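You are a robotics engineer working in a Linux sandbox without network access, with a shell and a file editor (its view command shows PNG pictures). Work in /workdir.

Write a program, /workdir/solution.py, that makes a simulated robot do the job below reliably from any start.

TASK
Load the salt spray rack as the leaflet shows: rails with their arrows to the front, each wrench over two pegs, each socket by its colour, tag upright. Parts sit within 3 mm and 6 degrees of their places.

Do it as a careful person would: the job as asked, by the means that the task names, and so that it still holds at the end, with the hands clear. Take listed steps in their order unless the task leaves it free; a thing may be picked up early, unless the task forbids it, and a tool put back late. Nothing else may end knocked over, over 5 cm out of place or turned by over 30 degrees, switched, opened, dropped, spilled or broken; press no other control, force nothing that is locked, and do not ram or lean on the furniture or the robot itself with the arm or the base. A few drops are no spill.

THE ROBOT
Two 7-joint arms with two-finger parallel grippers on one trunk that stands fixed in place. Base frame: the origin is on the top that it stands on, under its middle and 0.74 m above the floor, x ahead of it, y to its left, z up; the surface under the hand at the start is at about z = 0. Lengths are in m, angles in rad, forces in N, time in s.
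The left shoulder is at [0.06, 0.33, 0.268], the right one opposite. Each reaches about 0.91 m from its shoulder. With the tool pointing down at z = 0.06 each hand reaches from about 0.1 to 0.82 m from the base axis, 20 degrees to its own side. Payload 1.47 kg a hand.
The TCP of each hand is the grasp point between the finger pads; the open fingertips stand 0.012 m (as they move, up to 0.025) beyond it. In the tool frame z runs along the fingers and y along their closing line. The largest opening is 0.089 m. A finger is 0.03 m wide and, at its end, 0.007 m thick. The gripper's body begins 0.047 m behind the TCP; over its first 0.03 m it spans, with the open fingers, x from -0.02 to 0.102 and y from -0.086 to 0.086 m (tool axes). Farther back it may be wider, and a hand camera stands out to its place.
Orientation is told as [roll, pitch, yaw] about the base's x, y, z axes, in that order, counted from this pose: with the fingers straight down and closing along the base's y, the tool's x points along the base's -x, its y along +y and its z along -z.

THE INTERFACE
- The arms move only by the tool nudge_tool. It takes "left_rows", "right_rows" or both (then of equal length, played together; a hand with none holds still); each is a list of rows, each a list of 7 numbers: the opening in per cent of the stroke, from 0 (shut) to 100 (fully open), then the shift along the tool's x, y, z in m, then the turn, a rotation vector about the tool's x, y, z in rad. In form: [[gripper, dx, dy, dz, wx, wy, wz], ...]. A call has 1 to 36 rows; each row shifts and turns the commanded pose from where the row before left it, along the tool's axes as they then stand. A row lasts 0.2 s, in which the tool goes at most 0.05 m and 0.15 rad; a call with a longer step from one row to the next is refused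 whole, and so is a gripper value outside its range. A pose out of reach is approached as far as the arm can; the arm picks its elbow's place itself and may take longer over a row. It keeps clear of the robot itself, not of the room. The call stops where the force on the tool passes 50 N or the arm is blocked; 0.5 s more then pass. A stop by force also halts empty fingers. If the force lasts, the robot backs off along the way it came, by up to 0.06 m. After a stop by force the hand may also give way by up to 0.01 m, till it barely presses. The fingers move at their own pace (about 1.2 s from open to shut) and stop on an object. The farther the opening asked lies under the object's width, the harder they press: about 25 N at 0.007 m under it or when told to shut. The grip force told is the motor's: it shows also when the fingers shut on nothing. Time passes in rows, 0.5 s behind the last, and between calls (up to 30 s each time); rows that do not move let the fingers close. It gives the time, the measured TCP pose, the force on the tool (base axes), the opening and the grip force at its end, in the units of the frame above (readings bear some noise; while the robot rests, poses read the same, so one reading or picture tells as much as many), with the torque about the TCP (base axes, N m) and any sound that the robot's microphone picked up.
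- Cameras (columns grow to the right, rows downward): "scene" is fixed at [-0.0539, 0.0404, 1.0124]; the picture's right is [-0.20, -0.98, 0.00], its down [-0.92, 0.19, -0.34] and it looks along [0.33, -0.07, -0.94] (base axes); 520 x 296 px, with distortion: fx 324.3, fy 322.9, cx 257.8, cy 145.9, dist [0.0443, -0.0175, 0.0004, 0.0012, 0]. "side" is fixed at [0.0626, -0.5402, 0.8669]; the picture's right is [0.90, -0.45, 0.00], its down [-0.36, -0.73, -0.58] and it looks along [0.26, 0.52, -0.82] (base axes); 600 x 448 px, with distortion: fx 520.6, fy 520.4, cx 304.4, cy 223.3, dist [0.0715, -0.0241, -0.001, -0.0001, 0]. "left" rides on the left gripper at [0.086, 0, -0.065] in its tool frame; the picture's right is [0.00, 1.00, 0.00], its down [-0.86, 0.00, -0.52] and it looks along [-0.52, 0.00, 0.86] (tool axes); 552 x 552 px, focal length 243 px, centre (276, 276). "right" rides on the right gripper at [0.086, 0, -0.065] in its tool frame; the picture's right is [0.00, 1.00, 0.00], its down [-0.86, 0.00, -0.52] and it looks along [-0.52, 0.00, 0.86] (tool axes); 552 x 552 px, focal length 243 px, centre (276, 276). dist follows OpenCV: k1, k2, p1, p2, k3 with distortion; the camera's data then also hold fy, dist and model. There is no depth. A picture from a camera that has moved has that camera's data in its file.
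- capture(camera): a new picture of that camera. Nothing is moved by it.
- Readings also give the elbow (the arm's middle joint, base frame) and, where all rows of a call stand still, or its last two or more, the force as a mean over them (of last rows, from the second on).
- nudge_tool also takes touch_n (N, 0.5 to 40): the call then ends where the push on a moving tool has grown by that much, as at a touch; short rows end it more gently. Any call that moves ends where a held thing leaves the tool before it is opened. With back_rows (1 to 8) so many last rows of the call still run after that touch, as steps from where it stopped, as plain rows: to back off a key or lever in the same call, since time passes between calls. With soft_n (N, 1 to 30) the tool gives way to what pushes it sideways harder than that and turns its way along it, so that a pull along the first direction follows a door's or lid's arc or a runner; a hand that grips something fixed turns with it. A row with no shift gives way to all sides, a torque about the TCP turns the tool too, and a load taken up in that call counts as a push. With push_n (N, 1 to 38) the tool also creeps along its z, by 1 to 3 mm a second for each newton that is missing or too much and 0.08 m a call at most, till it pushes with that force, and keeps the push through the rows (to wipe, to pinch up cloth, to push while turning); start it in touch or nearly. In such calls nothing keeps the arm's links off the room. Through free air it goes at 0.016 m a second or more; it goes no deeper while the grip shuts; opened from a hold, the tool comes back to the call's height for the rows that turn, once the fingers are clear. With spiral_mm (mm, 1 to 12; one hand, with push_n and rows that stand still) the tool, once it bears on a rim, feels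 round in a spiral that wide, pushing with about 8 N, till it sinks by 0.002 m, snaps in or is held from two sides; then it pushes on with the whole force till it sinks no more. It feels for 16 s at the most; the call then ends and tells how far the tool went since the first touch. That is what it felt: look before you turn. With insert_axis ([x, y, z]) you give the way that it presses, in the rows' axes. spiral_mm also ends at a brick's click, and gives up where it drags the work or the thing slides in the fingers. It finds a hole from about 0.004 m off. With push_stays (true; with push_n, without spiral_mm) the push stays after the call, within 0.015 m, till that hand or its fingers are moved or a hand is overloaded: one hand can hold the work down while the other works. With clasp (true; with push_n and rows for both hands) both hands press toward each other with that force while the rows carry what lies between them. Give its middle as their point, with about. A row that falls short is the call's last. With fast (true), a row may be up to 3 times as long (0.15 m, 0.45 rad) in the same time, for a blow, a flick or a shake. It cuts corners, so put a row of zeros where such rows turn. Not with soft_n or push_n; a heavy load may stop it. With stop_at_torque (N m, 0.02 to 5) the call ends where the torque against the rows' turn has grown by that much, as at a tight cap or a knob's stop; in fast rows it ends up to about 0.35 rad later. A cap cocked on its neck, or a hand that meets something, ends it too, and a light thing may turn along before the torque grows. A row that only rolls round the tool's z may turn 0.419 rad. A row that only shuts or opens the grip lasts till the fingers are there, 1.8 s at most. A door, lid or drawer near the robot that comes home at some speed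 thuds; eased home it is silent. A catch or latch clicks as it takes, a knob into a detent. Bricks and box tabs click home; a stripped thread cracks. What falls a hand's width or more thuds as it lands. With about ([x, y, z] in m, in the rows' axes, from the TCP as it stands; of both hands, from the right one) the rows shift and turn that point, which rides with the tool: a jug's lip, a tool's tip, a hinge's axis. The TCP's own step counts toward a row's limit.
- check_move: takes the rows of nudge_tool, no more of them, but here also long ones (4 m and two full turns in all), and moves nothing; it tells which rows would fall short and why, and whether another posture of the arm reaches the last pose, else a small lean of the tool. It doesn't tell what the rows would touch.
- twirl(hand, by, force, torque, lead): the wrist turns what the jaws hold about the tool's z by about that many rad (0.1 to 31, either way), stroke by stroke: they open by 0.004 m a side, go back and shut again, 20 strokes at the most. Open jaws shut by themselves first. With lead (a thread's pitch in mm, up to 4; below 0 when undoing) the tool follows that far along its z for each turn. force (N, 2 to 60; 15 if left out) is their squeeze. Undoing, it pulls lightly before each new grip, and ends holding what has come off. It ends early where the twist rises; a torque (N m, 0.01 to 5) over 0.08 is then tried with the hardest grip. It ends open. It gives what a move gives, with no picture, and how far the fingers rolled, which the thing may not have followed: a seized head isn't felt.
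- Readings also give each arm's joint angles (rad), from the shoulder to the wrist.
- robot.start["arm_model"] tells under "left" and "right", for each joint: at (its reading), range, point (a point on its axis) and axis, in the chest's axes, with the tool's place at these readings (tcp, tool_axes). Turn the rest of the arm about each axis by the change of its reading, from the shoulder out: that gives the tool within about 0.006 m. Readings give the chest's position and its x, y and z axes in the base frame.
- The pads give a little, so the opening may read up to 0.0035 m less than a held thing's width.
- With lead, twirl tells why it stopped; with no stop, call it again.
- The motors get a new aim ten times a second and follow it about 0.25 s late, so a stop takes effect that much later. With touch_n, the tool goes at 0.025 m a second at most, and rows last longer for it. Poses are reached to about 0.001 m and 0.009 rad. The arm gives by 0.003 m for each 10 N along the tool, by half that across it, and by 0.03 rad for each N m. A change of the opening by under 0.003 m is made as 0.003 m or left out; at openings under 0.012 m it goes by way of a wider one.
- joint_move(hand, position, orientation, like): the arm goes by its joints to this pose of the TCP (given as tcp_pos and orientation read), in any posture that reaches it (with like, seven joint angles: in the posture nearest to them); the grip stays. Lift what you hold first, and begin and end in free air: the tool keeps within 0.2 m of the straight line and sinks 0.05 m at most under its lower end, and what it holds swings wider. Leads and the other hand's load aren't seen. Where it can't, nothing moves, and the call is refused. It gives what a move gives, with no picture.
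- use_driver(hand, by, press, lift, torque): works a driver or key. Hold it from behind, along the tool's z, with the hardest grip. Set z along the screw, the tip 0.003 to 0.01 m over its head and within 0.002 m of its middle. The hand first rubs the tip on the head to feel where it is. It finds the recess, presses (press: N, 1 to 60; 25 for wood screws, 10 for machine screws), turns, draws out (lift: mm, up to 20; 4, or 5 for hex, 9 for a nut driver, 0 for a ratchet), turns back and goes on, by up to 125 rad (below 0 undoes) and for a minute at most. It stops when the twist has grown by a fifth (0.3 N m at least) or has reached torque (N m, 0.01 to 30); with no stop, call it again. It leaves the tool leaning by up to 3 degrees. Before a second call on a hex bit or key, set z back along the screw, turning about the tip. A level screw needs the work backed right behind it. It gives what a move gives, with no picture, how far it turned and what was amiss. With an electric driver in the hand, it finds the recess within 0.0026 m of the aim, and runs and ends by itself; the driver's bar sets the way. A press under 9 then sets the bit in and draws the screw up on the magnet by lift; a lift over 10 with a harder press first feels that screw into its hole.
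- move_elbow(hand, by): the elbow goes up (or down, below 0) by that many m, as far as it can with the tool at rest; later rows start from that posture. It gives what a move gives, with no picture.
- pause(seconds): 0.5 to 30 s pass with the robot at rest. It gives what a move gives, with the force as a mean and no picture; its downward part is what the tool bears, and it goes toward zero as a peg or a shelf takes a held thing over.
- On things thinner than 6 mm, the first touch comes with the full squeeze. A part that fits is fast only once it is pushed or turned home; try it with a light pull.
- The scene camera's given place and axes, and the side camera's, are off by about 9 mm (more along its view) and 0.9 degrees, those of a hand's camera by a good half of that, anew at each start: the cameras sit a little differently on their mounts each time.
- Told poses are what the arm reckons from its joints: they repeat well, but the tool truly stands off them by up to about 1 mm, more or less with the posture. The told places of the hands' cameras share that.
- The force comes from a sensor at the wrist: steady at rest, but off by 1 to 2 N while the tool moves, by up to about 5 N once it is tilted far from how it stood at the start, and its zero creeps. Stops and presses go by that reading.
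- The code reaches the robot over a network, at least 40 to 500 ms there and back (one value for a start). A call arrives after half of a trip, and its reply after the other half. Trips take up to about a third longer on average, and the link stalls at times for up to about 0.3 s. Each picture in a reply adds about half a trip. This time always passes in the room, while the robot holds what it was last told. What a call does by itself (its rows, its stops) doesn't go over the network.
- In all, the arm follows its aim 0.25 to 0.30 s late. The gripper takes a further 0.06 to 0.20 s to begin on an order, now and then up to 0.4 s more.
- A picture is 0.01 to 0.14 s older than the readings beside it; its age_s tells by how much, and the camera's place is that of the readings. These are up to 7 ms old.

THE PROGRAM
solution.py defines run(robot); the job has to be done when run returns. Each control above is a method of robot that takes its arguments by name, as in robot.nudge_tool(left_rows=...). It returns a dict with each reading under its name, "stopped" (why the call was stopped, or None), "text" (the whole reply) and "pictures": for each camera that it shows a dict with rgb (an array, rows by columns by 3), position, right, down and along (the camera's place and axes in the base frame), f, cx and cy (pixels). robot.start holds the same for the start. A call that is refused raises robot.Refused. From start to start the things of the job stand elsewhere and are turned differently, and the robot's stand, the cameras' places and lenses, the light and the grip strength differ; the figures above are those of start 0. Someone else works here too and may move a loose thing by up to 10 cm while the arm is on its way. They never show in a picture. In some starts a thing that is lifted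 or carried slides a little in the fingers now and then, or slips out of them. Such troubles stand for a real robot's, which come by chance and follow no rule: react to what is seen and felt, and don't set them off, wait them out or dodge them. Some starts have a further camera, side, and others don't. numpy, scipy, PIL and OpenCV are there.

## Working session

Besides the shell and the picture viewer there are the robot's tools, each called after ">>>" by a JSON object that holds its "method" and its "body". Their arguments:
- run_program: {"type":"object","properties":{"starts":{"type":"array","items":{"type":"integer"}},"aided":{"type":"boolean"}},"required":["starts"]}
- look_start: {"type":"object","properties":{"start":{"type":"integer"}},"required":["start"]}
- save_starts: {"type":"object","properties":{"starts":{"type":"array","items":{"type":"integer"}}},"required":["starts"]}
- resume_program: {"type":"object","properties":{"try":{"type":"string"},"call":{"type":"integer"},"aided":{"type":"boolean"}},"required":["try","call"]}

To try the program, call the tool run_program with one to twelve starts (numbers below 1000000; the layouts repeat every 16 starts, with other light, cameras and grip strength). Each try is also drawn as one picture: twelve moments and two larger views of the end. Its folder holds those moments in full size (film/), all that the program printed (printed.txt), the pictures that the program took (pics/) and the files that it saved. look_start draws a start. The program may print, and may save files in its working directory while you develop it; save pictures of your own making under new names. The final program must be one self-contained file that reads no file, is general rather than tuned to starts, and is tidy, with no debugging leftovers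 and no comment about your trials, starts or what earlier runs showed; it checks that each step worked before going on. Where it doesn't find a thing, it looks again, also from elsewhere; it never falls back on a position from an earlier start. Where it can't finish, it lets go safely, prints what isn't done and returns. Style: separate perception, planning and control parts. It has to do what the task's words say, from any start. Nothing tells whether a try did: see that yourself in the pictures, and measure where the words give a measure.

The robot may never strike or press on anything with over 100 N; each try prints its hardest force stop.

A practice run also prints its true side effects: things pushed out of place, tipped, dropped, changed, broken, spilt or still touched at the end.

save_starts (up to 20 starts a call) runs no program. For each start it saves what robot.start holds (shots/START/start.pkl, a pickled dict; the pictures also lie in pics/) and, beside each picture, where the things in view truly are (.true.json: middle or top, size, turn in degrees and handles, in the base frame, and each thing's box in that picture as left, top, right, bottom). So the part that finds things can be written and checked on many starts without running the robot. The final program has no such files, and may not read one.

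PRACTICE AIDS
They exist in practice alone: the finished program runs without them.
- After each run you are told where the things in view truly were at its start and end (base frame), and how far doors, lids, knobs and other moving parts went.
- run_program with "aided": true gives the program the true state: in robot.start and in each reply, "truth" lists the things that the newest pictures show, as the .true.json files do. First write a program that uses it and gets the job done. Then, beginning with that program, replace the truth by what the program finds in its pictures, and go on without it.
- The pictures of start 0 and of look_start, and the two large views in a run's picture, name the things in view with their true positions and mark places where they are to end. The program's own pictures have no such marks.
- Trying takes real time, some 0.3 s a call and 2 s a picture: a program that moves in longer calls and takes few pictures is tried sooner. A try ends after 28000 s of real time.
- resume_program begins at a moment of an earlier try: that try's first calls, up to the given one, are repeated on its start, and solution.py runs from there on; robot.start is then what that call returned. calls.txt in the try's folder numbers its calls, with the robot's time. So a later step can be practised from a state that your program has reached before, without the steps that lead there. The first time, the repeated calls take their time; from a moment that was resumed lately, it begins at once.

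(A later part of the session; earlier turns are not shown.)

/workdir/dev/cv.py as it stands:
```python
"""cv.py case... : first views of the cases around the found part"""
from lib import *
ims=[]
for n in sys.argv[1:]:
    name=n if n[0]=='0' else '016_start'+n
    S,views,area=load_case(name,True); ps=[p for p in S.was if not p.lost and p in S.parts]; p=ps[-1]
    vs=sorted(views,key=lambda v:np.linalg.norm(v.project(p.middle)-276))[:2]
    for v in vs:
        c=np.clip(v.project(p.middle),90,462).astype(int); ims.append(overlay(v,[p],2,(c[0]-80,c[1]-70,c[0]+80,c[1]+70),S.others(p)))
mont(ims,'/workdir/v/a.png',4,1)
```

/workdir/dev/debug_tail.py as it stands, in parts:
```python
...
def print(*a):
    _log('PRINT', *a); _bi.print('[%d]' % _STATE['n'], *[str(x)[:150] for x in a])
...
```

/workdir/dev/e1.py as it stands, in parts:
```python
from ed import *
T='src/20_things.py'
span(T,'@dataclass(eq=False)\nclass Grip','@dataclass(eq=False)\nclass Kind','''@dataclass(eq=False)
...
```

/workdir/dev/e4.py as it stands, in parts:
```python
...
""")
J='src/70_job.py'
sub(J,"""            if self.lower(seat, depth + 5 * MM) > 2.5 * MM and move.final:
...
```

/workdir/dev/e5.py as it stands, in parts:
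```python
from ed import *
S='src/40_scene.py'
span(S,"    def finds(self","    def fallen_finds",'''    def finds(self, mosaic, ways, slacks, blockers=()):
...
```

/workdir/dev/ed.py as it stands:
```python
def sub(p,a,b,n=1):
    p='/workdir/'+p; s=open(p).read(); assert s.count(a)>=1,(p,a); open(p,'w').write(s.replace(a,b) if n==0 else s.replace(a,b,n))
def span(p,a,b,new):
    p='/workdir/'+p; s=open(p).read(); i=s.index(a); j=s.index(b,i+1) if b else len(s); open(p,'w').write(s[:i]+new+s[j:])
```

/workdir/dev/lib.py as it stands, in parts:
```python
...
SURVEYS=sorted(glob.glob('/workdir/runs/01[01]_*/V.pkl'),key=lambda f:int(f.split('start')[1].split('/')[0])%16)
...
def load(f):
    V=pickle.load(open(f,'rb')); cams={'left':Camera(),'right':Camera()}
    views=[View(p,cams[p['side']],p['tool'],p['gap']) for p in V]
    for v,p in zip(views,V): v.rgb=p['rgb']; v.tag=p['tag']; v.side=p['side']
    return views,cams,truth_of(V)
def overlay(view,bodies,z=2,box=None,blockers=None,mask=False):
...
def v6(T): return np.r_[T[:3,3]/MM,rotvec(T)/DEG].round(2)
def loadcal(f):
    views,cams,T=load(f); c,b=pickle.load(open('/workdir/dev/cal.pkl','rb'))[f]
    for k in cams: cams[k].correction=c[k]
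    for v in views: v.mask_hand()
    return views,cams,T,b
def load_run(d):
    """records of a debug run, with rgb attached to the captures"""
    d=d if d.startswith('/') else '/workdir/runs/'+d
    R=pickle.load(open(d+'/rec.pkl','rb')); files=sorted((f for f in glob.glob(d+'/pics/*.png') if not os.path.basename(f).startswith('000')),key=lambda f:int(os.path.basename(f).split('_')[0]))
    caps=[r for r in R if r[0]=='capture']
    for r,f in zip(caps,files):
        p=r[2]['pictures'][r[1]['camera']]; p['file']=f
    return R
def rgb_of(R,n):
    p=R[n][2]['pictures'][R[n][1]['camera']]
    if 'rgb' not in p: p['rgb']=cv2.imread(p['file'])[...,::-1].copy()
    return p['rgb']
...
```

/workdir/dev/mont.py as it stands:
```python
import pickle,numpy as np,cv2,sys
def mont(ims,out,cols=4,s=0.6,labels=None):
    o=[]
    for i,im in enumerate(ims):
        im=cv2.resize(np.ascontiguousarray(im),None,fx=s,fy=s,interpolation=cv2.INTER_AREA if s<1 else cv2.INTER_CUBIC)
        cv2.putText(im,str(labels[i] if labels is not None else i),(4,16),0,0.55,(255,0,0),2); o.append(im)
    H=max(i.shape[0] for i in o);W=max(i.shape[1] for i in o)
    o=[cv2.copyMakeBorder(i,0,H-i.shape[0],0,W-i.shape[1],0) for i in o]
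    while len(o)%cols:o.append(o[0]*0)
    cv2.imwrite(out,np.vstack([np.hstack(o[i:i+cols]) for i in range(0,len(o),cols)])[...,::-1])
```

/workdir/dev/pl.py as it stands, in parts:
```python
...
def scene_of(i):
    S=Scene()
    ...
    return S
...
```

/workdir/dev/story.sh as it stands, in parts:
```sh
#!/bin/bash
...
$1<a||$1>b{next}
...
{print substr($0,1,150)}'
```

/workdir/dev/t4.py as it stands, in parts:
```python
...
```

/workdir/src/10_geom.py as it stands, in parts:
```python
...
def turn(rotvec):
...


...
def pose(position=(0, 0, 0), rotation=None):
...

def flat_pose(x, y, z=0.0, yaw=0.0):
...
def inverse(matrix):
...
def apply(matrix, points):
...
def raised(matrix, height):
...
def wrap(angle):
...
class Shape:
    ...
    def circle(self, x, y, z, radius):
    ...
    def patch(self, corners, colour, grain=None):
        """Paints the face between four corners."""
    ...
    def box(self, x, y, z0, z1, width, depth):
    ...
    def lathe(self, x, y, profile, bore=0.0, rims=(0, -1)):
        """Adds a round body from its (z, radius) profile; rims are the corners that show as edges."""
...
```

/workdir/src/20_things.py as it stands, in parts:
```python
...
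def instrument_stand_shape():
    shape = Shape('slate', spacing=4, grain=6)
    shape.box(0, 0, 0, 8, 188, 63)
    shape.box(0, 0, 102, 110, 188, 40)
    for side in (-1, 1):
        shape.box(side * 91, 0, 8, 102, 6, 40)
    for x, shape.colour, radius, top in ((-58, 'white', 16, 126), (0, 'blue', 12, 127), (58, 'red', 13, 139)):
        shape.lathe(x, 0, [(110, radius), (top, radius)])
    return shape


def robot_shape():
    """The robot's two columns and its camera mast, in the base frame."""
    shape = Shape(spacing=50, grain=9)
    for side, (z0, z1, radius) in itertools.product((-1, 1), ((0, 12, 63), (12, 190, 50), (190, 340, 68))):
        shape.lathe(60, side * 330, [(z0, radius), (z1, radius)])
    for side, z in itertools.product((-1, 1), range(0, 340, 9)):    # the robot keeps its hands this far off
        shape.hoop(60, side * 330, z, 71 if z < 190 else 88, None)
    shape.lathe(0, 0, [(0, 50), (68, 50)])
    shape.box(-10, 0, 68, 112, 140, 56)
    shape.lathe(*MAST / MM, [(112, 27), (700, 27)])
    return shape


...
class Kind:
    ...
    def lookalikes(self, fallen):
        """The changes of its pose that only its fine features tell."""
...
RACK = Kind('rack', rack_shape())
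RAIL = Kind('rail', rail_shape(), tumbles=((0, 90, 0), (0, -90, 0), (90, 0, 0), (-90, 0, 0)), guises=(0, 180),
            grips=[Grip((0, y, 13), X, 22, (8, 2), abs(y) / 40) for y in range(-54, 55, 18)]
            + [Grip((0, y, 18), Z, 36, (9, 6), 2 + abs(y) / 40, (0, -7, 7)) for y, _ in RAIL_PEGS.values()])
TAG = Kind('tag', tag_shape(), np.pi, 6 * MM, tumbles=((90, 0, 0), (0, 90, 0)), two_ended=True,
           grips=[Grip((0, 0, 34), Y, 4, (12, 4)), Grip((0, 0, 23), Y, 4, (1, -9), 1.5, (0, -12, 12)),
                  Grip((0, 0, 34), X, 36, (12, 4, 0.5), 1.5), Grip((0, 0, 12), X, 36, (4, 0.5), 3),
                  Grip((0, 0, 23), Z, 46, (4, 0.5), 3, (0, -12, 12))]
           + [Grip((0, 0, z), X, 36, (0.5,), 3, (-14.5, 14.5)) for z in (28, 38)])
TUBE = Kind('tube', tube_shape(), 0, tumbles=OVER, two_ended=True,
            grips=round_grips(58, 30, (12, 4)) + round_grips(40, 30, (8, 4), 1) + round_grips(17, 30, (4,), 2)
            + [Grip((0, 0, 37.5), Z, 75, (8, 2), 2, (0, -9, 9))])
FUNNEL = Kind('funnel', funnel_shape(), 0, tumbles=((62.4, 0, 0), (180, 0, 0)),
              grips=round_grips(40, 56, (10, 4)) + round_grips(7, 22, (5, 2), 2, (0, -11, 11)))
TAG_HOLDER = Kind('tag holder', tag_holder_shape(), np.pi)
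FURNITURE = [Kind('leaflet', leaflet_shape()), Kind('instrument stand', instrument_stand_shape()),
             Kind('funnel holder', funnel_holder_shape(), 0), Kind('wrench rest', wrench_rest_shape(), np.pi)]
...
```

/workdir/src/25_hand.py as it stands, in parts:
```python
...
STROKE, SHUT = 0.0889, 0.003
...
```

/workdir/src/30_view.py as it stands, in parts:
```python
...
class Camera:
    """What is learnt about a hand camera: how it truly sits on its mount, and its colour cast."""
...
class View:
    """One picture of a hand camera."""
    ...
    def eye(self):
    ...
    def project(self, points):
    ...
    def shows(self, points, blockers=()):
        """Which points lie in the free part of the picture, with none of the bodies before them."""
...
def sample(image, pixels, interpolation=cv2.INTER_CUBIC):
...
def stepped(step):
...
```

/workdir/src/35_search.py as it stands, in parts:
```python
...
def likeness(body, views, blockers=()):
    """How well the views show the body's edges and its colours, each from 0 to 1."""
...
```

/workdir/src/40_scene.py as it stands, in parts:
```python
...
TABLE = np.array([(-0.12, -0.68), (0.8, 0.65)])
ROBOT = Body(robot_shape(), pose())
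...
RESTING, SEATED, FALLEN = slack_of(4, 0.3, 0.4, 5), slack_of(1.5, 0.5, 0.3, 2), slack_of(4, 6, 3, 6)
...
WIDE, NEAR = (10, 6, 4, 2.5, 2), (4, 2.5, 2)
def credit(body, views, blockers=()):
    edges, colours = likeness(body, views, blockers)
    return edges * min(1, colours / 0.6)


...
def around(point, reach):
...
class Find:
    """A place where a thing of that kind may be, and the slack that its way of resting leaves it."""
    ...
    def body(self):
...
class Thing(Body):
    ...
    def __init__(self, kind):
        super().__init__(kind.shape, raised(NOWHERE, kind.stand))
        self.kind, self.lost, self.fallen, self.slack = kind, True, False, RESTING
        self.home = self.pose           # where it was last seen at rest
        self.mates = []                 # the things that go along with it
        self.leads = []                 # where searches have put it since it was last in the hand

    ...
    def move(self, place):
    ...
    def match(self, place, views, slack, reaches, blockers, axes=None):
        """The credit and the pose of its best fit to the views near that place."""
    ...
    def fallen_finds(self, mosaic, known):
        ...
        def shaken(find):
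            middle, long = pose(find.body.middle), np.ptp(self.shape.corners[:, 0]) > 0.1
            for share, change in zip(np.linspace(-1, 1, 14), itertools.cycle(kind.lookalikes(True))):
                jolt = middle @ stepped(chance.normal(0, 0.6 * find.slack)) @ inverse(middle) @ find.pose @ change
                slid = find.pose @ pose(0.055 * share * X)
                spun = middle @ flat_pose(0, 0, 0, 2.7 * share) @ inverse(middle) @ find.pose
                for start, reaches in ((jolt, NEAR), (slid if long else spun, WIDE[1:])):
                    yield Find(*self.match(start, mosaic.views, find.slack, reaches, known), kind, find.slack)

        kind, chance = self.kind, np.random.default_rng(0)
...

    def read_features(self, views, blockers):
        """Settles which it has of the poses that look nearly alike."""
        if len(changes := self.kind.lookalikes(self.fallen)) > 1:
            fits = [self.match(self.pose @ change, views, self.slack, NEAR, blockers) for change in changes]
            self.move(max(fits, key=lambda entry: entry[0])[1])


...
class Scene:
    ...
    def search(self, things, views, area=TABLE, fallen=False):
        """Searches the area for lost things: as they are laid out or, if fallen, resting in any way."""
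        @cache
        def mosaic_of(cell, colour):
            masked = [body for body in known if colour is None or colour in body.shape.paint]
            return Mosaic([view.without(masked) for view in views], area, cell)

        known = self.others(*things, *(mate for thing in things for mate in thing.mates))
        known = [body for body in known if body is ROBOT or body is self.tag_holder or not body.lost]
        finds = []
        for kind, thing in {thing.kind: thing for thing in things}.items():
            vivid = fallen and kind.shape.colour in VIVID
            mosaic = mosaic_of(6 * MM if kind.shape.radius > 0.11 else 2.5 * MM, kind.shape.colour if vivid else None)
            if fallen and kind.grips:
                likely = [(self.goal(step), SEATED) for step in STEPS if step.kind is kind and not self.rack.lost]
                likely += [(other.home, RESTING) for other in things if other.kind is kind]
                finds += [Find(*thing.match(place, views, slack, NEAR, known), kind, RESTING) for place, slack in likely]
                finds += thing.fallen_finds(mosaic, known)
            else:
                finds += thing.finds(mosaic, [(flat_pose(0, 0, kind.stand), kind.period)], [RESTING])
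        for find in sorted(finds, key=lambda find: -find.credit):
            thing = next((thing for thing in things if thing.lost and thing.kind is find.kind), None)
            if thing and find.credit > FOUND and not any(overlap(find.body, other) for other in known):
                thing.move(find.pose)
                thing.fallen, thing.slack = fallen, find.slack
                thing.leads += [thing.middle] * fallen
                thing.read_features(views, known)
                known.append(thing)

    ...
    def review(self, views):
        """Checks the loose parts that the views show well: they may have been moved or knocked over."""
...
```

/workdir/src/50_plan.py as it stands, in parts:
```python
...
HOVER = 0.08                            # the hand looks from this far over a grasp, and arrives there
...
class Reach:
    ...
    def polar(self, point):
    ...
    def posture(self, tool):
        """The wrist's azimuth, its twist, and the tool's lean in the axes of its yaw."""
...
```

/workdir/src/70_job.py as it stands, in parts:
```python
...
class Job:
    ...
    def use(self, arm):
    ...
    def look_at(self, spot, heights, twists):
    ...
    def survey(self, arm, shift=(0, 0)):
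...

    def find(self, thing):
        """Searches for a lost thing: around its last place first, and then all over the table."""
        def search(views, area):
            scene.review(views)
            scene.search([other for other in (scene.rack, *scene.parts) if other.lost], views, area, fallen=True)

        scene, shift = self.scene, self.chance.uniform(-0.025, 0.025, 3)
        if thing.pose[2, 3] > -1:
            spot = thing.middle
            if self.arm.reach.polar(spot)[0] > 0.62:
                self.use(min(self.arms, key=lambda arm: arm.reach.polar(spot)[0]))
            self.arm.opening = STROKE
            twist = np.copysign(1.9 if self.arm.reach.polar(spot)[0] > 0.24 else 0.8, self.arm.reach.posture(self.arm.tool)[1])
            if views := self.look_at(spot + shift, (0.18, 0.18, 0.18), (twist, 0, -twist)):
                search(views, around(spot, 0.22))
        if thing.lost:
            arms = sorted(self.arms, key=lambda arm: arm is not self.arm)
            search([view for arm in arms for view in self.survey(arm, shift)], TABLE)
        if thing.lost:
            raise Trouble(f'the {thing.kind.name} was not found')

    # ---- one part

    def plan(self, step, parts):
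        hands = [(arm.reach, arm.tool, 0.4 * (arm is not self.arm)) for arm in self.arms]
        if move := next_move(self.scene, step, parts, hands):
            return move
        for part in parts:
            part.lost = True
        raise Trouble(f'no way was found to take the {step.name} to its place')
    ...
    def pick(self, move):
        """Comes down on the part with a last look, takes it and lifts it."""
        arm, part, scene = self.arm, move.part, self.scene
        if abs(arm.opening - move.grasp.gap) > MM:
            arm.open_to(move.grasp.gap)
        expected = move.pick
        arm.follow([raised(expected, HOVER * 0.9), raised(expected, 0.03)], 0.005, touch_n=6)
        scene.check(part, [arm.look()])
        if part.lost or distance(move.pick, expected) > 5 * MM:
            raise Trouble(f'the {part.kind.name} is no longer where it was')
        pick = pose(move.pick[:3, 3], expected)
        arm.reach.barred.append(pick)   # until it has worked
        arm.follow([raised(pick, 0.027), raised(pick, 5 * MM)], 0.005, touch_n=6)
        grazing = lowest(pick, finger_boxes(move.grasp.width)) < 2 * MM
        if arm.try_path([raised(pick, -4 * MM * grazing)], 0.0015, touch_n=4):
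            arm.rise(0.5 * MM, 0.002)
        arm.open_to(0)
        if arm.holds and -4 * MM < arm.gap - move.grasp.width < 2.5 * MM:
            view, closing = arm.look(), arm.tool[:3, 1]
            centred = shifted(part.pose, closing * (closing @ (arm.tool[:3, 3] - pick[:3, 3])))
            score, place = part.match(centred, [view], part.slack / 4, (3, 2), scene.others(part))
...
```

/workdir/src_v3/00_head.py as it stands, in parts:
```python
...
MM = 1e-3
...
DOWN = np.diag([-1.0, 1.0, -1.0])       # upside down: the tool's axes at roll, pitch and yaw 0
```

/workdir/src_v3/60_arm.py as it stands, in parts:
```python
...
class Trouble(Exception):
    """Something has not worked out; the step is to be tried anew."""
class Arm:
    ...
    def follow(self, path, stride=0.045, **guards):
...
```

```bash
cd /workdir/dev; cat > q.py <<'E'
from lib import *
R=load_run('018_start54')
mont([rgb_of(R,n)[120:420,130:430] for n in (317,329,353,373,375,389)],'/workdir/v/a.png',3,1.3,(317,329,353,373,375,389))
E
OMP_NUM_THREADS=1 python3 q.py
```

```text
(no output)
```

View /workdir/v/a.png

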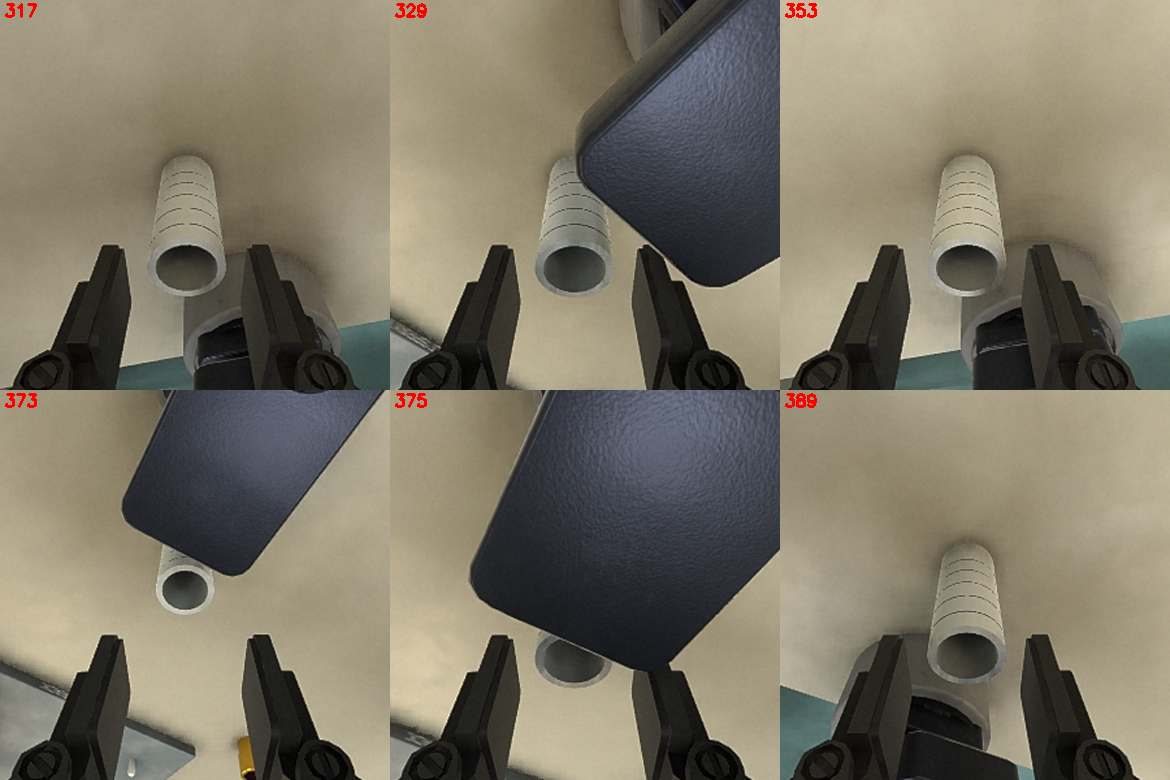

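```bash
cd /workdir/dev; cat > q.py <<'E'
from lib import *
R=load_run('018_start54'); C=pickle.load(open('/workdir/dev/cases/018_start54_193.pkl','rb'))
cam=Camera(*C['cams']['left']); ims=[]
for n in (329,373,375,327):
    rgb=rgb_of(R,n); p=R[n][2]['pictures']['left']; k=n-1
    while 'left_tcp_pos' not in R[k][2]: k-=1
    r=R[k][2]; tool=pose(r['left_tcp_pos'],Rotation.from_euler('xyz',r['left_orientation']).as_matrix()@DOWN)
    v=View(p,cam,tool,r['left_finger_gap']); im=rgb.copy(); print(v.eye)
    h=ROBOT.shape.hulls[-2]
    for a,b in [(0,1),(1,2),(2,3),(3,0),(4,5),(5,6),(6,7),(7,4),(0,4),(1,5),(2,6),(3,7)]:
        P=np.linspace(h[a],h[b],60); P=P[(P-v.eye)@v.pose[:3,2]>0.005]
        for u in v.project(P):
            if abs(u).max()<2000: cv2.circle(im,(int(u[0]),int(u[1])),1,(0,255,0) if a>3 else (255,0,0),-1)
    ims.append(im)
mont(ims,'/workdir/v/a.png',2,0.9)
E
OMP_NUM_THREADS=1 python3 q.py
```

```text
[ 0.051 -0.042  0.163]
[ 0.029 -0.022  0.214]
[ 0.029 -0.021  0.166]
[ 0.052 -0.043  0.214]
```

View /workdir/v/a.png

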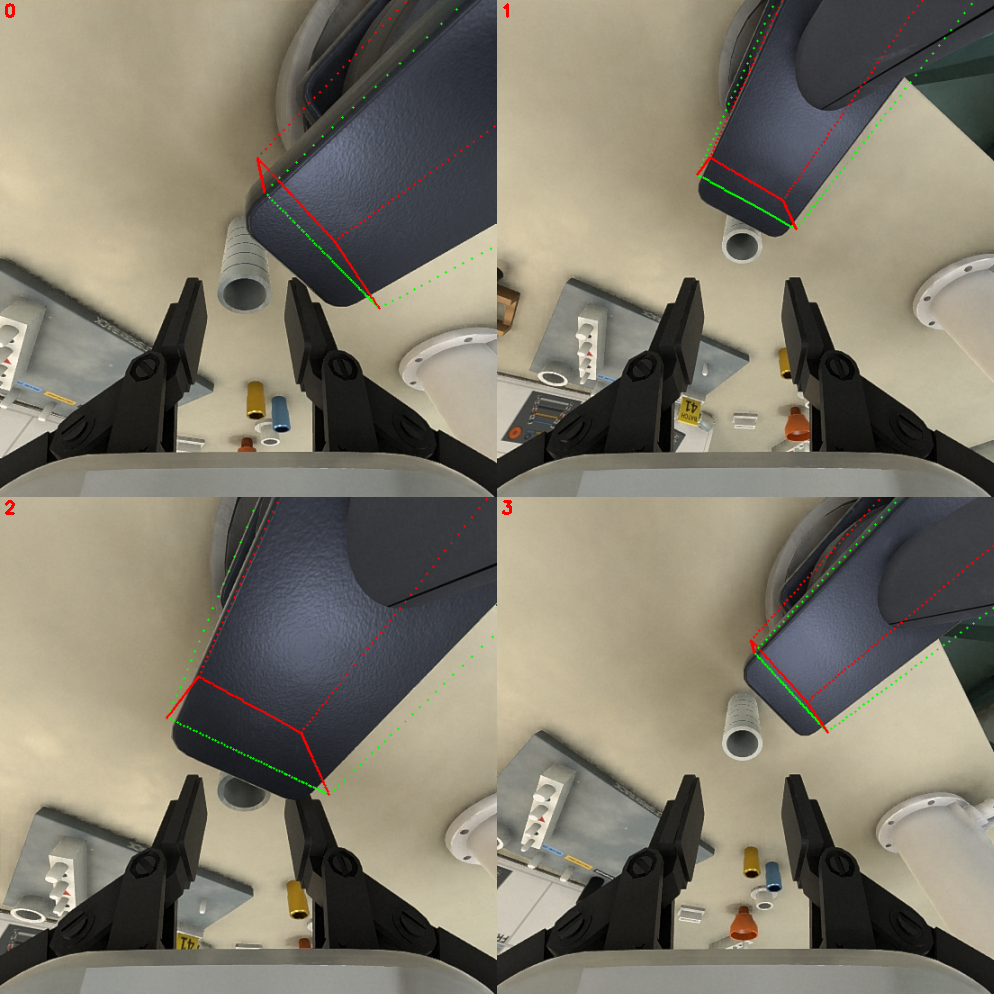

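```bash
cd /workdir/dev; cat > q.py <<'E'
from lib import *
R=load_run('018_start54'); C=pickle.load(open('/workdir/dev/cases/018_start54_193.pkl','rb'))
cam=Camera(*C['cams']['left'])
# front edge point, left edge point, right edge point (montage px)
P={329:((285,275),(300,130),(450,235),0,0),373:((735,222),(725,110),(850,145),497,0),375:((240,777),(195,690),(420,680),0,497),327:((775,712),(800,605),(880,680),497,497)}
for n,(a,b,c,ox,oy) in P.items():
    rgb=rgb_of(R,n); p=R[n][2]['pictures']['left']; v=View(p,cam,pose(),0.04)
    for z in (0.104,0.112,0.116):
        o=[]
        for u in (a,b,c):
            u=(np.array(u)-(ox,oy))/0.9; d=v.pose[:3,:3]@np.r_[(u-v.centre)/v.focal,1]; o.append(((v.eye+d*(z-v.eye[2])/d[2])[:2]*1000).round(1))
        print(n,z,o)
E
OMP_NUM_THREADS=1 python3 q.py
```

```text
329 0.104 [array([76.3,  0.6]), array([ 45.2, -30.8]), array([30.4, 24.5])]
329 0.112 [array([72.8, -5.3]), array([ 46. , -32.4]), array([33.2, 15.4])]
329 0.116 [array([71.1, -8.2]), array([ 46.4, -33.2]), array([34.7, 10.9])]
373 0.104 [array([75.7, -0.2]), array([ 31.8, -29. ]), array([15.2, 27.2])]
373 0.112 [array([72.3, -1.8]), array([ 31.6, -28.5]), array([16.2, 23.6])]
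373 0.116 [array([70.6, -2.6]), array([ 31.5, -28.3]), array([16.7, 21.8])]
375 0.104 [array([74. ,  1.6]), array([ 52.5, -25. ]), array([18.4, 28.5])]
375 0.112 [array([68.1, -1.4]), array([ 49.4, -24.5]), array([19.8, 22. ])]
375 0.116 [array([65.2, -2.9]), array([ 47.8, -24.3]), array([20.4, 18.8])]
327 0.104 [array([73.6,  2.8]), array([ 34. , -26.5]), array([25.2, 27.3])]
327 0.112 [array([72. , -0.5]), array([ 35.3, -27.7]), array([27.1, 22.2])]
327 0.116 [array([71.3, -2.1]), array([ 35.9, -28.3]), array([28.1, 19.7])]
```

```bash
cd /workdir/dev; cp -r ../src ../src_v4; cat > q.py <<'E'
from ed import *
sub('src/20_things.py',"shape.box(-10, 0, 68, 112, 140, 56)","shape.box(-2, 0, 68, 110, 156, 56)")
sub('src/40_scene.py','''    edges, colours = likeness(body, views, blockers)
    return edges * min(1, colours / 0.6)
''','''    """How well the views show the body there. White takes on the table's colour in the shade, so it counts less."""
    edges, colours = likeness(body, views, blockers)
    return max(edges * min(1, colours / 0.6), edges - 0.3 if body.shape.colour == 'white' else 0)
''')
sub('src/70_job.py','''        expected = move.pick
        arm.follow([raised(expected, HOVER * 0.9), raised(expected, 0.03)], 0.005, touch_n=6)
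''','''        expected = move.pick
        arm.reach.barred.append(expected)       # until it has worked
        arm.follow([raised(expected, HOVER * 0.9), raised(expected, 0.03)], 0.005, touch_n=6)
''')
sub('src/70_job.py','''        arm.reach.barred.append(pick)   # until it has worked
''','')
E
python3 q.py; python3 - <<'E'
import sys; sys.path.insert(0,'/workdir/dev')
from lib import *
for k in [RACK,RAIL,TAG,TUBE,FUNNEL,TAG_HOLDER]+FURNITURE: print(k.name,k.shape.colour)
E
```

```text
rack white
rail white
tag gold
tube white
funnel orange
tag holder white
leaflet white
instrument stand red
funnel holder white
wrench rest wood
```

```bash
cd /workdir/dev; ./story.sh 018_start54 100 250; OMP_NUM_THREADS=1 python3 cv.py 018_start54_103 018_start54_139 018_start54_170 018_start54_193 018_start58_125 018_start58_161
```

```text
103 [silver socket,[252,231,12],[0.93,0.36,0.01],R,0.58]
124 picked silver socket gap 25.3 | 1 final w25 12.73 L 31/60
127 DROP silver socket lift 95 [259. 239. 129.]
139 [silver socket,[399,256,11],[-0.89,-0.45,-0.02],R,0.46]
152 picked silver socket gap 23.7 | -1 final w25 8.73 L 46/45
163 let go silver socket LOST
170 [silver socket,[513,107,31],[0.01,0,-1.0],R,0.57]
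181 picked silver socket gap 23.7 | 1 RELAY w25 4.89 L 0/0
183 PRINT the part has slipped out of the left hand | 1 RELAY w25 4.89 L 0/0
193 [silver socket,[557,177,12],[0.52,0.81,0.26],F,0.47]
213 picked rail gap 22.1 | 1 RELAY w22 0.92 L 1/0
224 let go rail OK
233 picked black socket gap 24.8 | 1 final w25 0.31 L 0/0
236 DROP black socket lift 97 [245. 89. 140.]
248 [black socket,[241,91,20],[0,-0.01,1.0],R,0.75]
```

View /workdir/v/a.png

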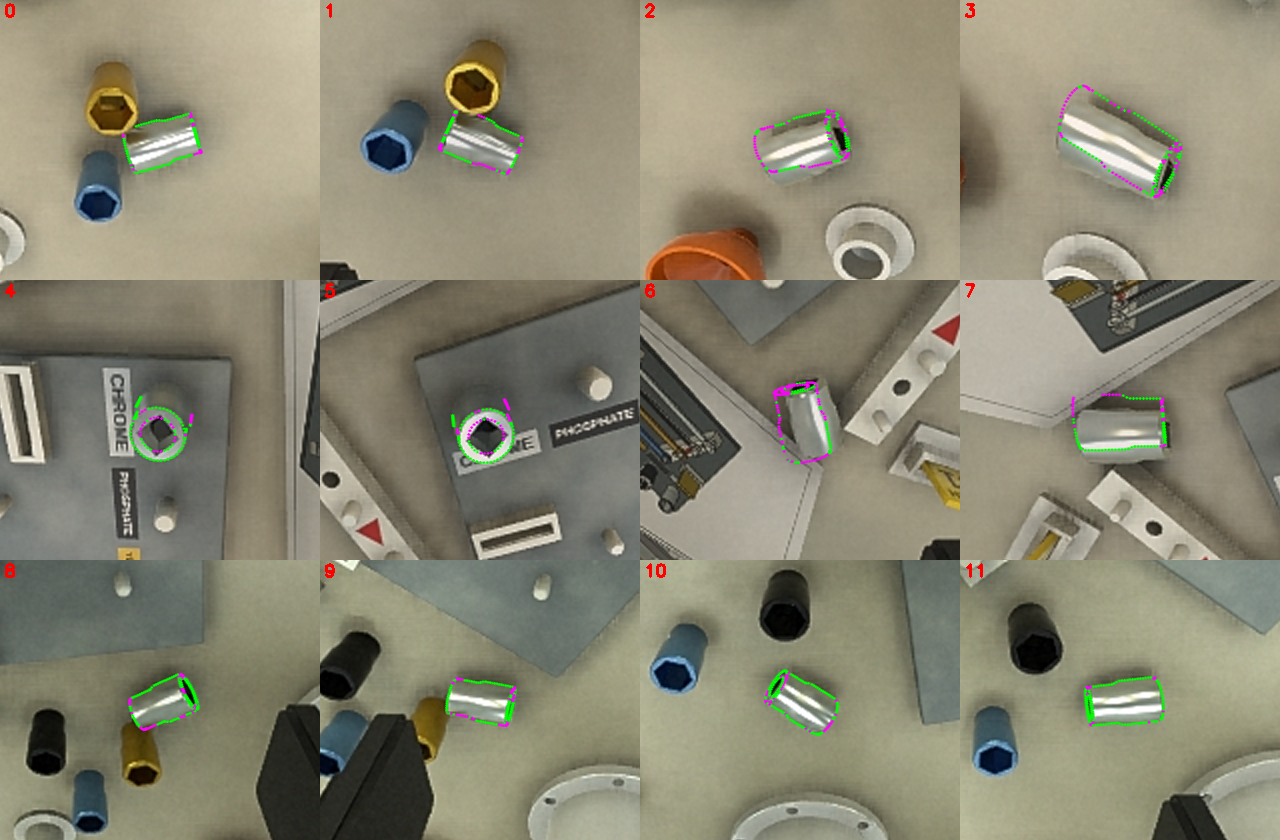

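```bash
cd /workdir/dev; cat > q.py <<'E'
from lib import *
from pl import scene_of
ims=[]
for i in (0,3,7,10,12,14):
    views,cams,T,bp=loadcal(SURVEYS[i]); S=scene_of(i); st=S.furniture[1]
    if i==0: print(sorted(set(t['name'] for t in T)))
    print(i,v6(st.pose),[(t['name'],np.round(apply(inverse(st.pose),t['centre'])*1000),t.get('size')) for t in T if np.linalg.norm(np.array(t['centre'][:2])-st.pose[:2,3])<0.2 and 'wrench' not in t['name']])
    v=min(views,key=lambda v:np.linalg.norm(v.project(st.middle)-(276,200))+1000*((st.middle-v.eye)@v.pose[:3,2]<0))
    ims.append(overlay(v,[st],1))
mont(ims,'/workdir/v/a.png',3,0.75)
E
OMP_NUM_THREADS=1 python3 q.py
```

```text
['air pipe', 'batch tag', 'black ring wrench', 'black test socket', 'blue ring wrench', 'blue test socket', 'collector tube', 'fog funnel', 'funnel holder', 'gold ring wrench', 'gold test socket', 'immersion heater', 'leaflet', 'peg rail', 'rack base', 'silver ring wrench', 'silver test socket', 'wrench rest']
0 [ 294.37 -499.62    1.18   -0.3     0.2    -0.22] [('immersion heater', array([58., -1., 79.]), [0.026, 0.026, 0.136]), ('air pipe', array([ 0., -1., 76.]), [0.024, 0.024, 0.13])]
3 [ 345.6  -499.36   -0.66    0.17    0.05   -0.01] [('stem thermometer', array([-59.,  -0.,  70.]), [0.032, 0.032, 0.113]), ('air pipe', array([-1., -0., 78.]), [0.024, 0.024, 0.13]), ('immersion heater', array([57., -0., 81.]), [0.026, 0.026, 0.136])]
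7 [ 394.67 -449.82    0.81   -0.22    0.03   -0.14] [('stem thermometer', array([-58.,  -1.,  68.]), [0.032, 0.032, 0.113]), ('air pipe', array([ 0., -0., 76.]), [0.024, 0.024, 0.13])]
10 [ 344.67 -349.78   -0.53    0.23   -0.24    0.06] [('stem thermometer', array([-57.,   0.,  70.]), [0.032, 0.032, 0.113]), ('air pipe', array([ 1.,  0., 78.]), [0.024, 0.024, 0.13]), ('immersion heater', array([59.,  0., 80.]), [0.026, 0.026, 0.136])]
12 [ 345.94 -450.22    0.01   -0.1     0.06   -0.06] [('stem thermometer', array([-59.,   0.,  69.]), [0.032, 0.032, 0.113]), ('air pipe', array([-1.,  0., 77.]), [0.024, 0.024, 0.13]), ('immersion heater', array([57.,  0., 80.]), [0.026, 0.026, 0.136])]
14 [ 345.55 -450.35   -0.05   -0.08    0.13   -0.12] [('stem thermometer', array([-59.,   0.,  69.]), [0.032, 0.032, 0.113]), ('air pipe', array([-1.,  0., 77.]), [0.024, 0.024, 0.13]), ('immersion heater', array([57.,  0., 80.]), [0.026, 0.026, 0.136])]
```

View /workdir/v/a.png

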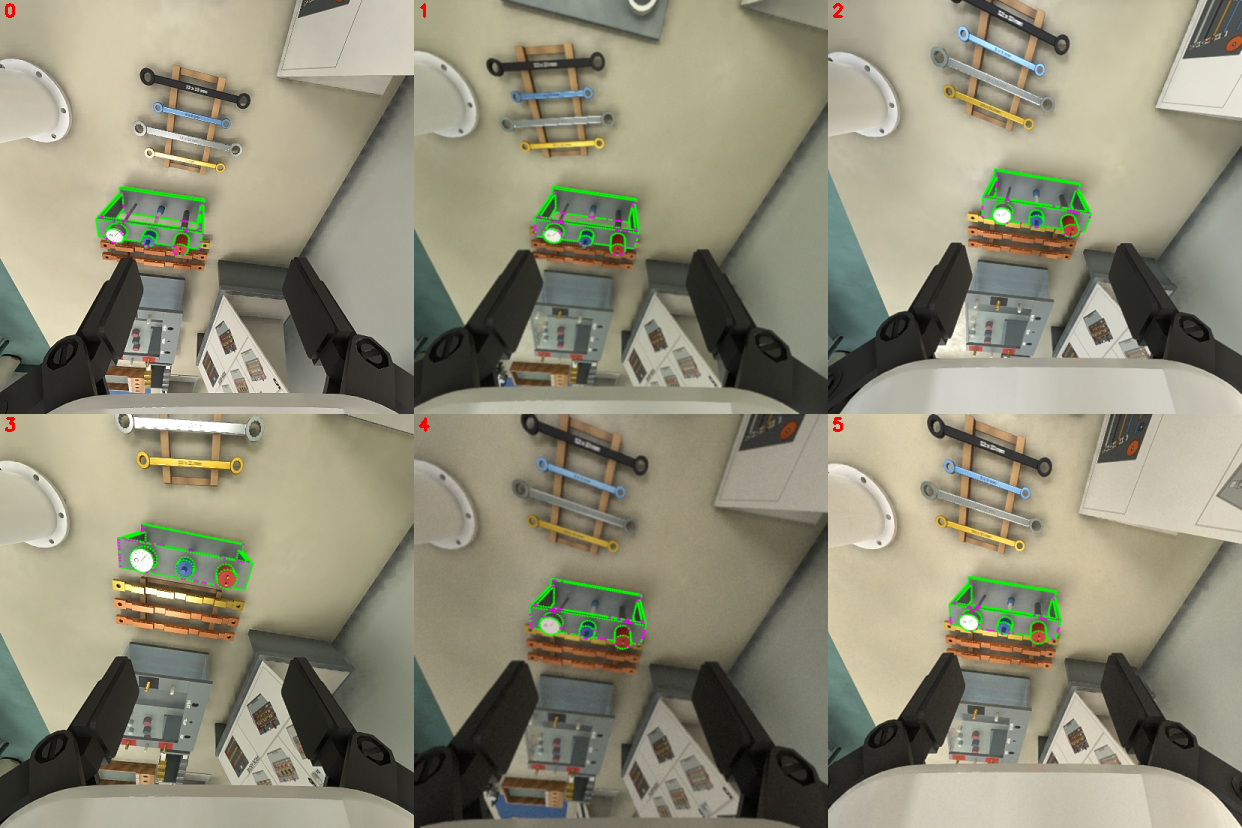

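```bash
cd /workdir/dev; cat > q.py <<'E'
from lib import *
from pl import scene_of
ims=[]
for i in (10,3):
    views,cams,T,bp=loadcal(SURVEYS[i]); S=scene_of(i); st=S.furniture[1]
    vs=[v for v in views if v.shows(apply(st.pose,[(0,-0.12,0.02)]))[0]]
    for v in vs[:3]:
        gx,gy=np.meshgrid(np.arange(-200,200),np.arange(50,-300,-1)); P=np.c_[gx.ravel(),gy.ravel(),np.full(gx.size,20)]*MM
        uv=v.project(apply(st.pose,P)).reshape(*gx.shape,2); im=sample(v.rgb,uv).copy()
        for k in range(0,400,50): im[:,k]=im[:,k]//2; im[min(k,349)]=im[min(k,349)]//2
        ims.append(im)
mont(ims,'/workdir/v/a.png',3,1)
E
OMP_NUM_THREADS=1 python3 q.py
```

```text
(no output)
```

View /workdir/v/a.png

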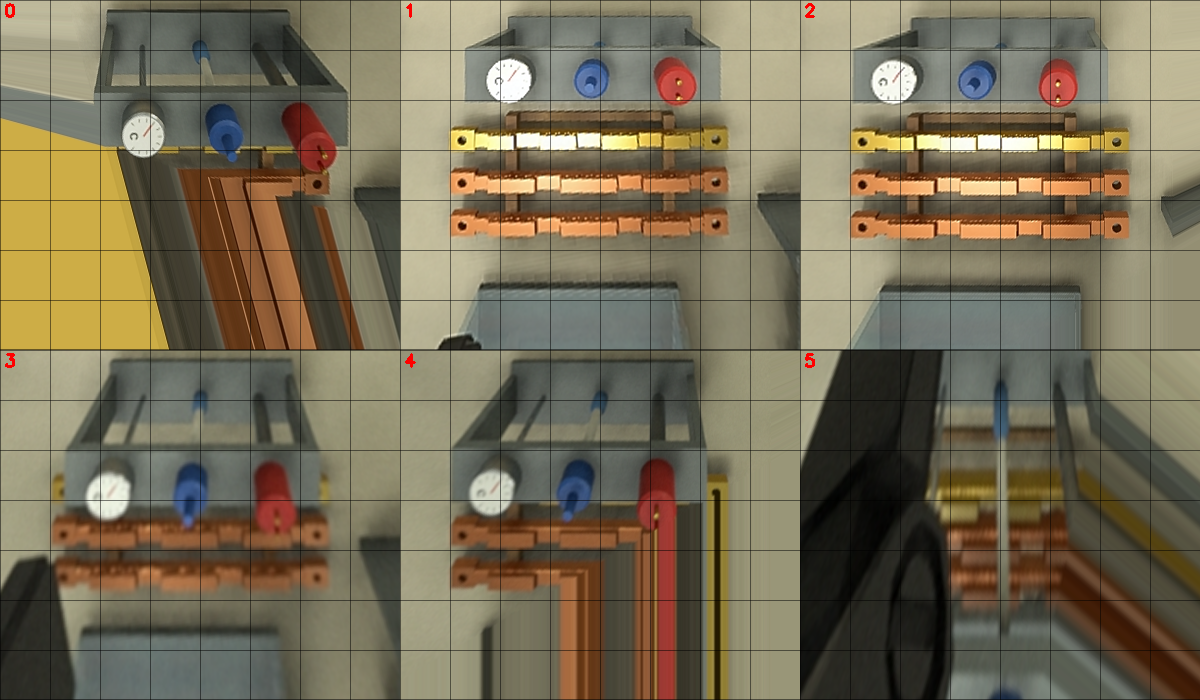

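```bash
cd /workdir/dev; cat > q.py <<'E'
from ed import *
sub('src/20_things.py','''        shape.lathe(x, 0, [(110, radius), (top, radius)])
    return shape
''','''        shape.lathe(x, 0, [(110, radius), (top, radius)])
    for y, colour in ((-90, 'gold'), (-133, 'orange'), (-176, 'orange')):       # the metal bars that lie behind it
        bar = np.array([(-148, y - 14, 22), (130, y - 14, 22), (130, y + 14, 22), (-148, y + 14, 22)])
        shape.patch(bar, colour, 14)
        shape.hulls.append(bar * MM)
    return shape
''')
sub('src/40_scene.py','''                jolt = middle @ stepped(chance.normal(0, 0.6 * find.slack)) @ inverse(middle) @ find.pose @ change
                slid = find.pose @ pose(0.055 * share * X)
                spun = middle @ flat_pose(0, 0, 0, 2.7 * share) @ inverse(middle) @ find.pose
                for start, reaches in ((jolt, NEAR), (slid if long else spun, WIDE[1:])):
                    yield Find(*self.match(start, mosaic.views, find.slack, reaches, known), kind, find.slack)
''','''                nudge, jolt = (middle @ stepped(chance.normal(0, find.slack * scale)) @ inverse(middle) @ find.pose @ change
                               for scale in (0.6, (1, 1, 1, 3, 3, 1)))
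                slid = find.pose @ pose(0.055 * share * X)
                spun = middle @ flat_pose(0, 0, 0, 2.7 * share) @ inverse(middle) @ find.pose
                for start, reaches in ((nudge, NEAR), (jolt, WIDE[1:]), (slid if long else spun, WIDE[1:])):
                    yield Find(*self.match(start, mosaic.views, find.slack, reaches, known), kind, find.slack)
''')
sub('src/40_scene.py','''        self.kind, self.lost, self.fallen, self.slack = kind, True, False, RESTING
''','''        self.kind, self.lost, self.slack = kind, True, RESTING
''')
sub('src/40_scene.py','''    def read_features(self, views, blockers):
        """Settles which it has of the poses that look nearly alike."""
        if len(changes := self.kind.lookalikes(self.fallen)) > 1:
''','''    def read_features(self, views, blockers, fallen=False):
        """Settles which it has of the poses that look nearly alike."""
        if len(changes := self.kind.lookalikes(fallen)) > 1:
''')
sub('src/40_scene.py','''                thing.fallen, thing.slack = fallen, find.slack
                thing.leads += [thing.middle] * fallen
                thing.read_features(views, known)
''','''                thing.slack = find.slack
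                thing.leads += [thing.middle] * fallen
                thing.read_features(views, known, fallen)
''')
span('src/70_job.py','    def find(self, thing):','    # ---- one part','''    def stand_by(self, spot):
        """Takes an open hand that can look at the spot, and gives the spot's radius and azimuth for it."""
        if self.arm.reach.polar(spot)[0] > 0.62:
            self.use(min(self.arms, key=lambda arm: arm.reach.polar(spot)[0]))
        self.arm.opening = STROKE
        return self.arm.reach.polar(spot)

    def look_closer(self, part, views):
        """Looks into both ends of a part that may have fallen over, and settles anew how it lies."""
        _, azimuth = self.stand_by(part.middle)
        for heading in np.arctan2(part.pose[1, 2], part.pose[0, 2]) + np.array([0, np.pi]):
            spot = part.middle + 0.075 * turn(heading * Z) @ X
            views = views + self.look_at(spot, [0.1], [np.clip(wrap(heading - azimuth), -2.2, 2.2)])
        part.lost, part.leads = True, part.leads[:-1]
        self.scene.search([part], views, around(part.middle, 0.07), fallen=True)

    def find(self, thing):
        """Searches for a lost thing: around its last place first, and then all over the table."""
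        def search(views, area):
            scene.review(views)
            lost = [other for other in (scene.rack, *scene.parts) if other.lost]
            scene.search(lost, views, area, fallen=True)
            for other in lost:
                if other.kind.two_ended and not other.lost:
                    self.look_closer(other, views)

        scene, shift = self.scene, self.chance.uniform(-0.025, 0.025, 3)
        if thing.pose[2, 3] > -1:
            spot = thing.middle
            radius, _ = self.stand_by(spot)
            twist = np.copysign(1.9 if radius > 0.24 else 0.8, self.arm.reach.posture(self.arm.tool)[1])
            if views := self.look_at(spot + shift, (0.18, 0.18, 0.18), (twist, 0, -twist)):
                search(views, around(spot, 0.22))
        if thing.lost:
            arms = sorted(self.arms, key=lambda arm: arm is not self.arm)
            search([view for arm in arms for view in self.survey(arm, shift)], TABLE)
        if thing.lost:
            raise Trouble(f'the {thing.kind.name} was not found')

''')
E
python3 q.py; sed -i 's/            if t.lost and not l: t.fallen=True\n//' lib.py; (OMP_NUM_THREADS=1 python3 t4.py 018_start54_103 018_start54_139 018_start54_170 018_start54_193 018_start55_356 018_start55_373 018_start55_380 018_start55_397 018_start58_125 018_start58_161 018_start58_209 &
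OMP_NUM_THREADS=1 python3 sc.py 0 3 6 10 12 14; wait)
```

```text
start54_103 12s silver socket [252. 231.  12.] [0.93 0.36 0.02] R 0.59 same
0 5+15s  | lel 1.3 0.56 | ins 0.8 0.73 | fuh 0.3 0.82 | wrr 1.3 0.72 | rar 0.5 0.72 | rar 0.6 0.70 | blw 1.1 0.69 | gow 0.7 0.68 | blw 0.6 0.69 | siw 0.8 0.64 | sis 0.4 0.61 | bls 0.5 0.66 | gos 0.4 0.72 | bls 0.4 0.71 | tat 0.6 0.56 | tut 0.6 0.62 | fuf 0.7 0.69
start54_139 9s silver socket [396. 260.  12.] [0.84 0.55 0.02] R 0.61 DIFF(was [399. 256.  11.])
start54_170 9s silver socket [513. 107.  31.] [ 0.03  0.01 -1.  ] R 0.57 same
3 4+15s  | lel 2.4 0.57 | ins 0.8 0.69 | fuh 1.2 0.82 | wrr 0.4 0.72 | rar 0.8 0.75 | rar 1.3 0.75 | blw 1.2 0.66 | gow 1.0 0.65 | blw 1.1 0.62 | siw 1.1 0.59 | sis 0.5 0.54 | bls 1.0 0.63 | gos 0.9 0.69 | bls 0.7 0.66 | tat 1.2 0.64 | tut 0.6 0.65 | fuf 1.2 0.67
start54_193 10s silver socket [550. 178.  13.] [0.45 0.89 0.01] R 0.57 DIFF(was [557. 177.  12.])
start55_356 11s funnel [502.  77.  27.] [0.99 0.07 0.11] F 0.68 DIFF(was lost)
6 5+16s  | lel 2.0 0.67 | ins 0.7 0.70 | fuh nan 0.87 | wrr 0.6 0.73 | rar 1.1 0.79 | rar 0.8 0.78 | blw 1.1 0.72 | gow 0.9 0.72 | blw 0.6 0.71 | siw 0.9 0.67 | sis 0.7 0.71 | bls 1.1 0.76 | gos 1.1 0.80 | bls 0.8 0.79 | tat 0.8 0.65 | tut 0.5 0.75 | fuf 0.3 0.81
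10 7+16s  | lel 2.5 0.58 | ins 0.6 0.69 | fuh 0.5 0.86 | wrr 0.7 0.70 | rar 0.3 0.75 | rar 0.4 0.71 | blw 0.2 0.71 | gow 0.7 0.68 | blw 0.5 0.67 | siw 0.7 0.64 | sis 1.7 0.62 | bls 1.0 0.72 | gos 1.0 0.71 | bls 0.7 0.74 | tat 0.4 0.60 | tut 0.8 0.71 | fuf 1.5 0.70
start55_373 funnel LOST same
start55_380 funnel LOST same
start55_397 16s funnel [502.  77.  26.] [0.99 0.07 0.09] F 0.66 DIFF(was [ 389. -573.   26.])
12 6+16s  | lel 1.3 0.56 | ins 1.0 0.62 | fuh 0.3 0.84 | wrr 1.1 0.67 | rar 0.4 0.79 | rar 0.9 0.74 | blw 1.1 0.66 | gow 0.7 0.66 | blw 1.1 0.62 | siw 1.3 0.56 | sis 0.7 0.63 | bls 0.7 0.69 | gos 0.7 0.72 | bls 0.6 0.70 | tat 0.1 0.64 | tut 0.4 0.72 | fuf 0.5 0.71
start58_125 10s silver socket [205. 274.  13.] [-0.9  -0.43  0.01] R 0.55 DIFF(was [204. 278.   8.])
start58_161 10s silver socket [212. 300.  12.] [-0.76 -0.65  0.02] R 0.60 same
14 5+16s  | lel 3.7 0.53 | ins 0.7 0.73 | fuh nan 0.86 | wrr 1.1 0.74 | rar 0.3 0.77 | rar 0.1 0.81 | blw 0.2 0.74 | gow 0.7 0.72 | blw 0.3 0.70 | siw 0.9 0.65 | sis 0.6 0.63 | bls 0.3 0.75 | gos 0.2 0.75 | bls 0.5 0.75 | tat 0.1 0.67 | tut 0.4 0.76 | fuf 1.0 0.72
start58_209 12s silver socket [212. 300.  12.] [-0.76 -0.65  0.04] R 0.65 same
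```

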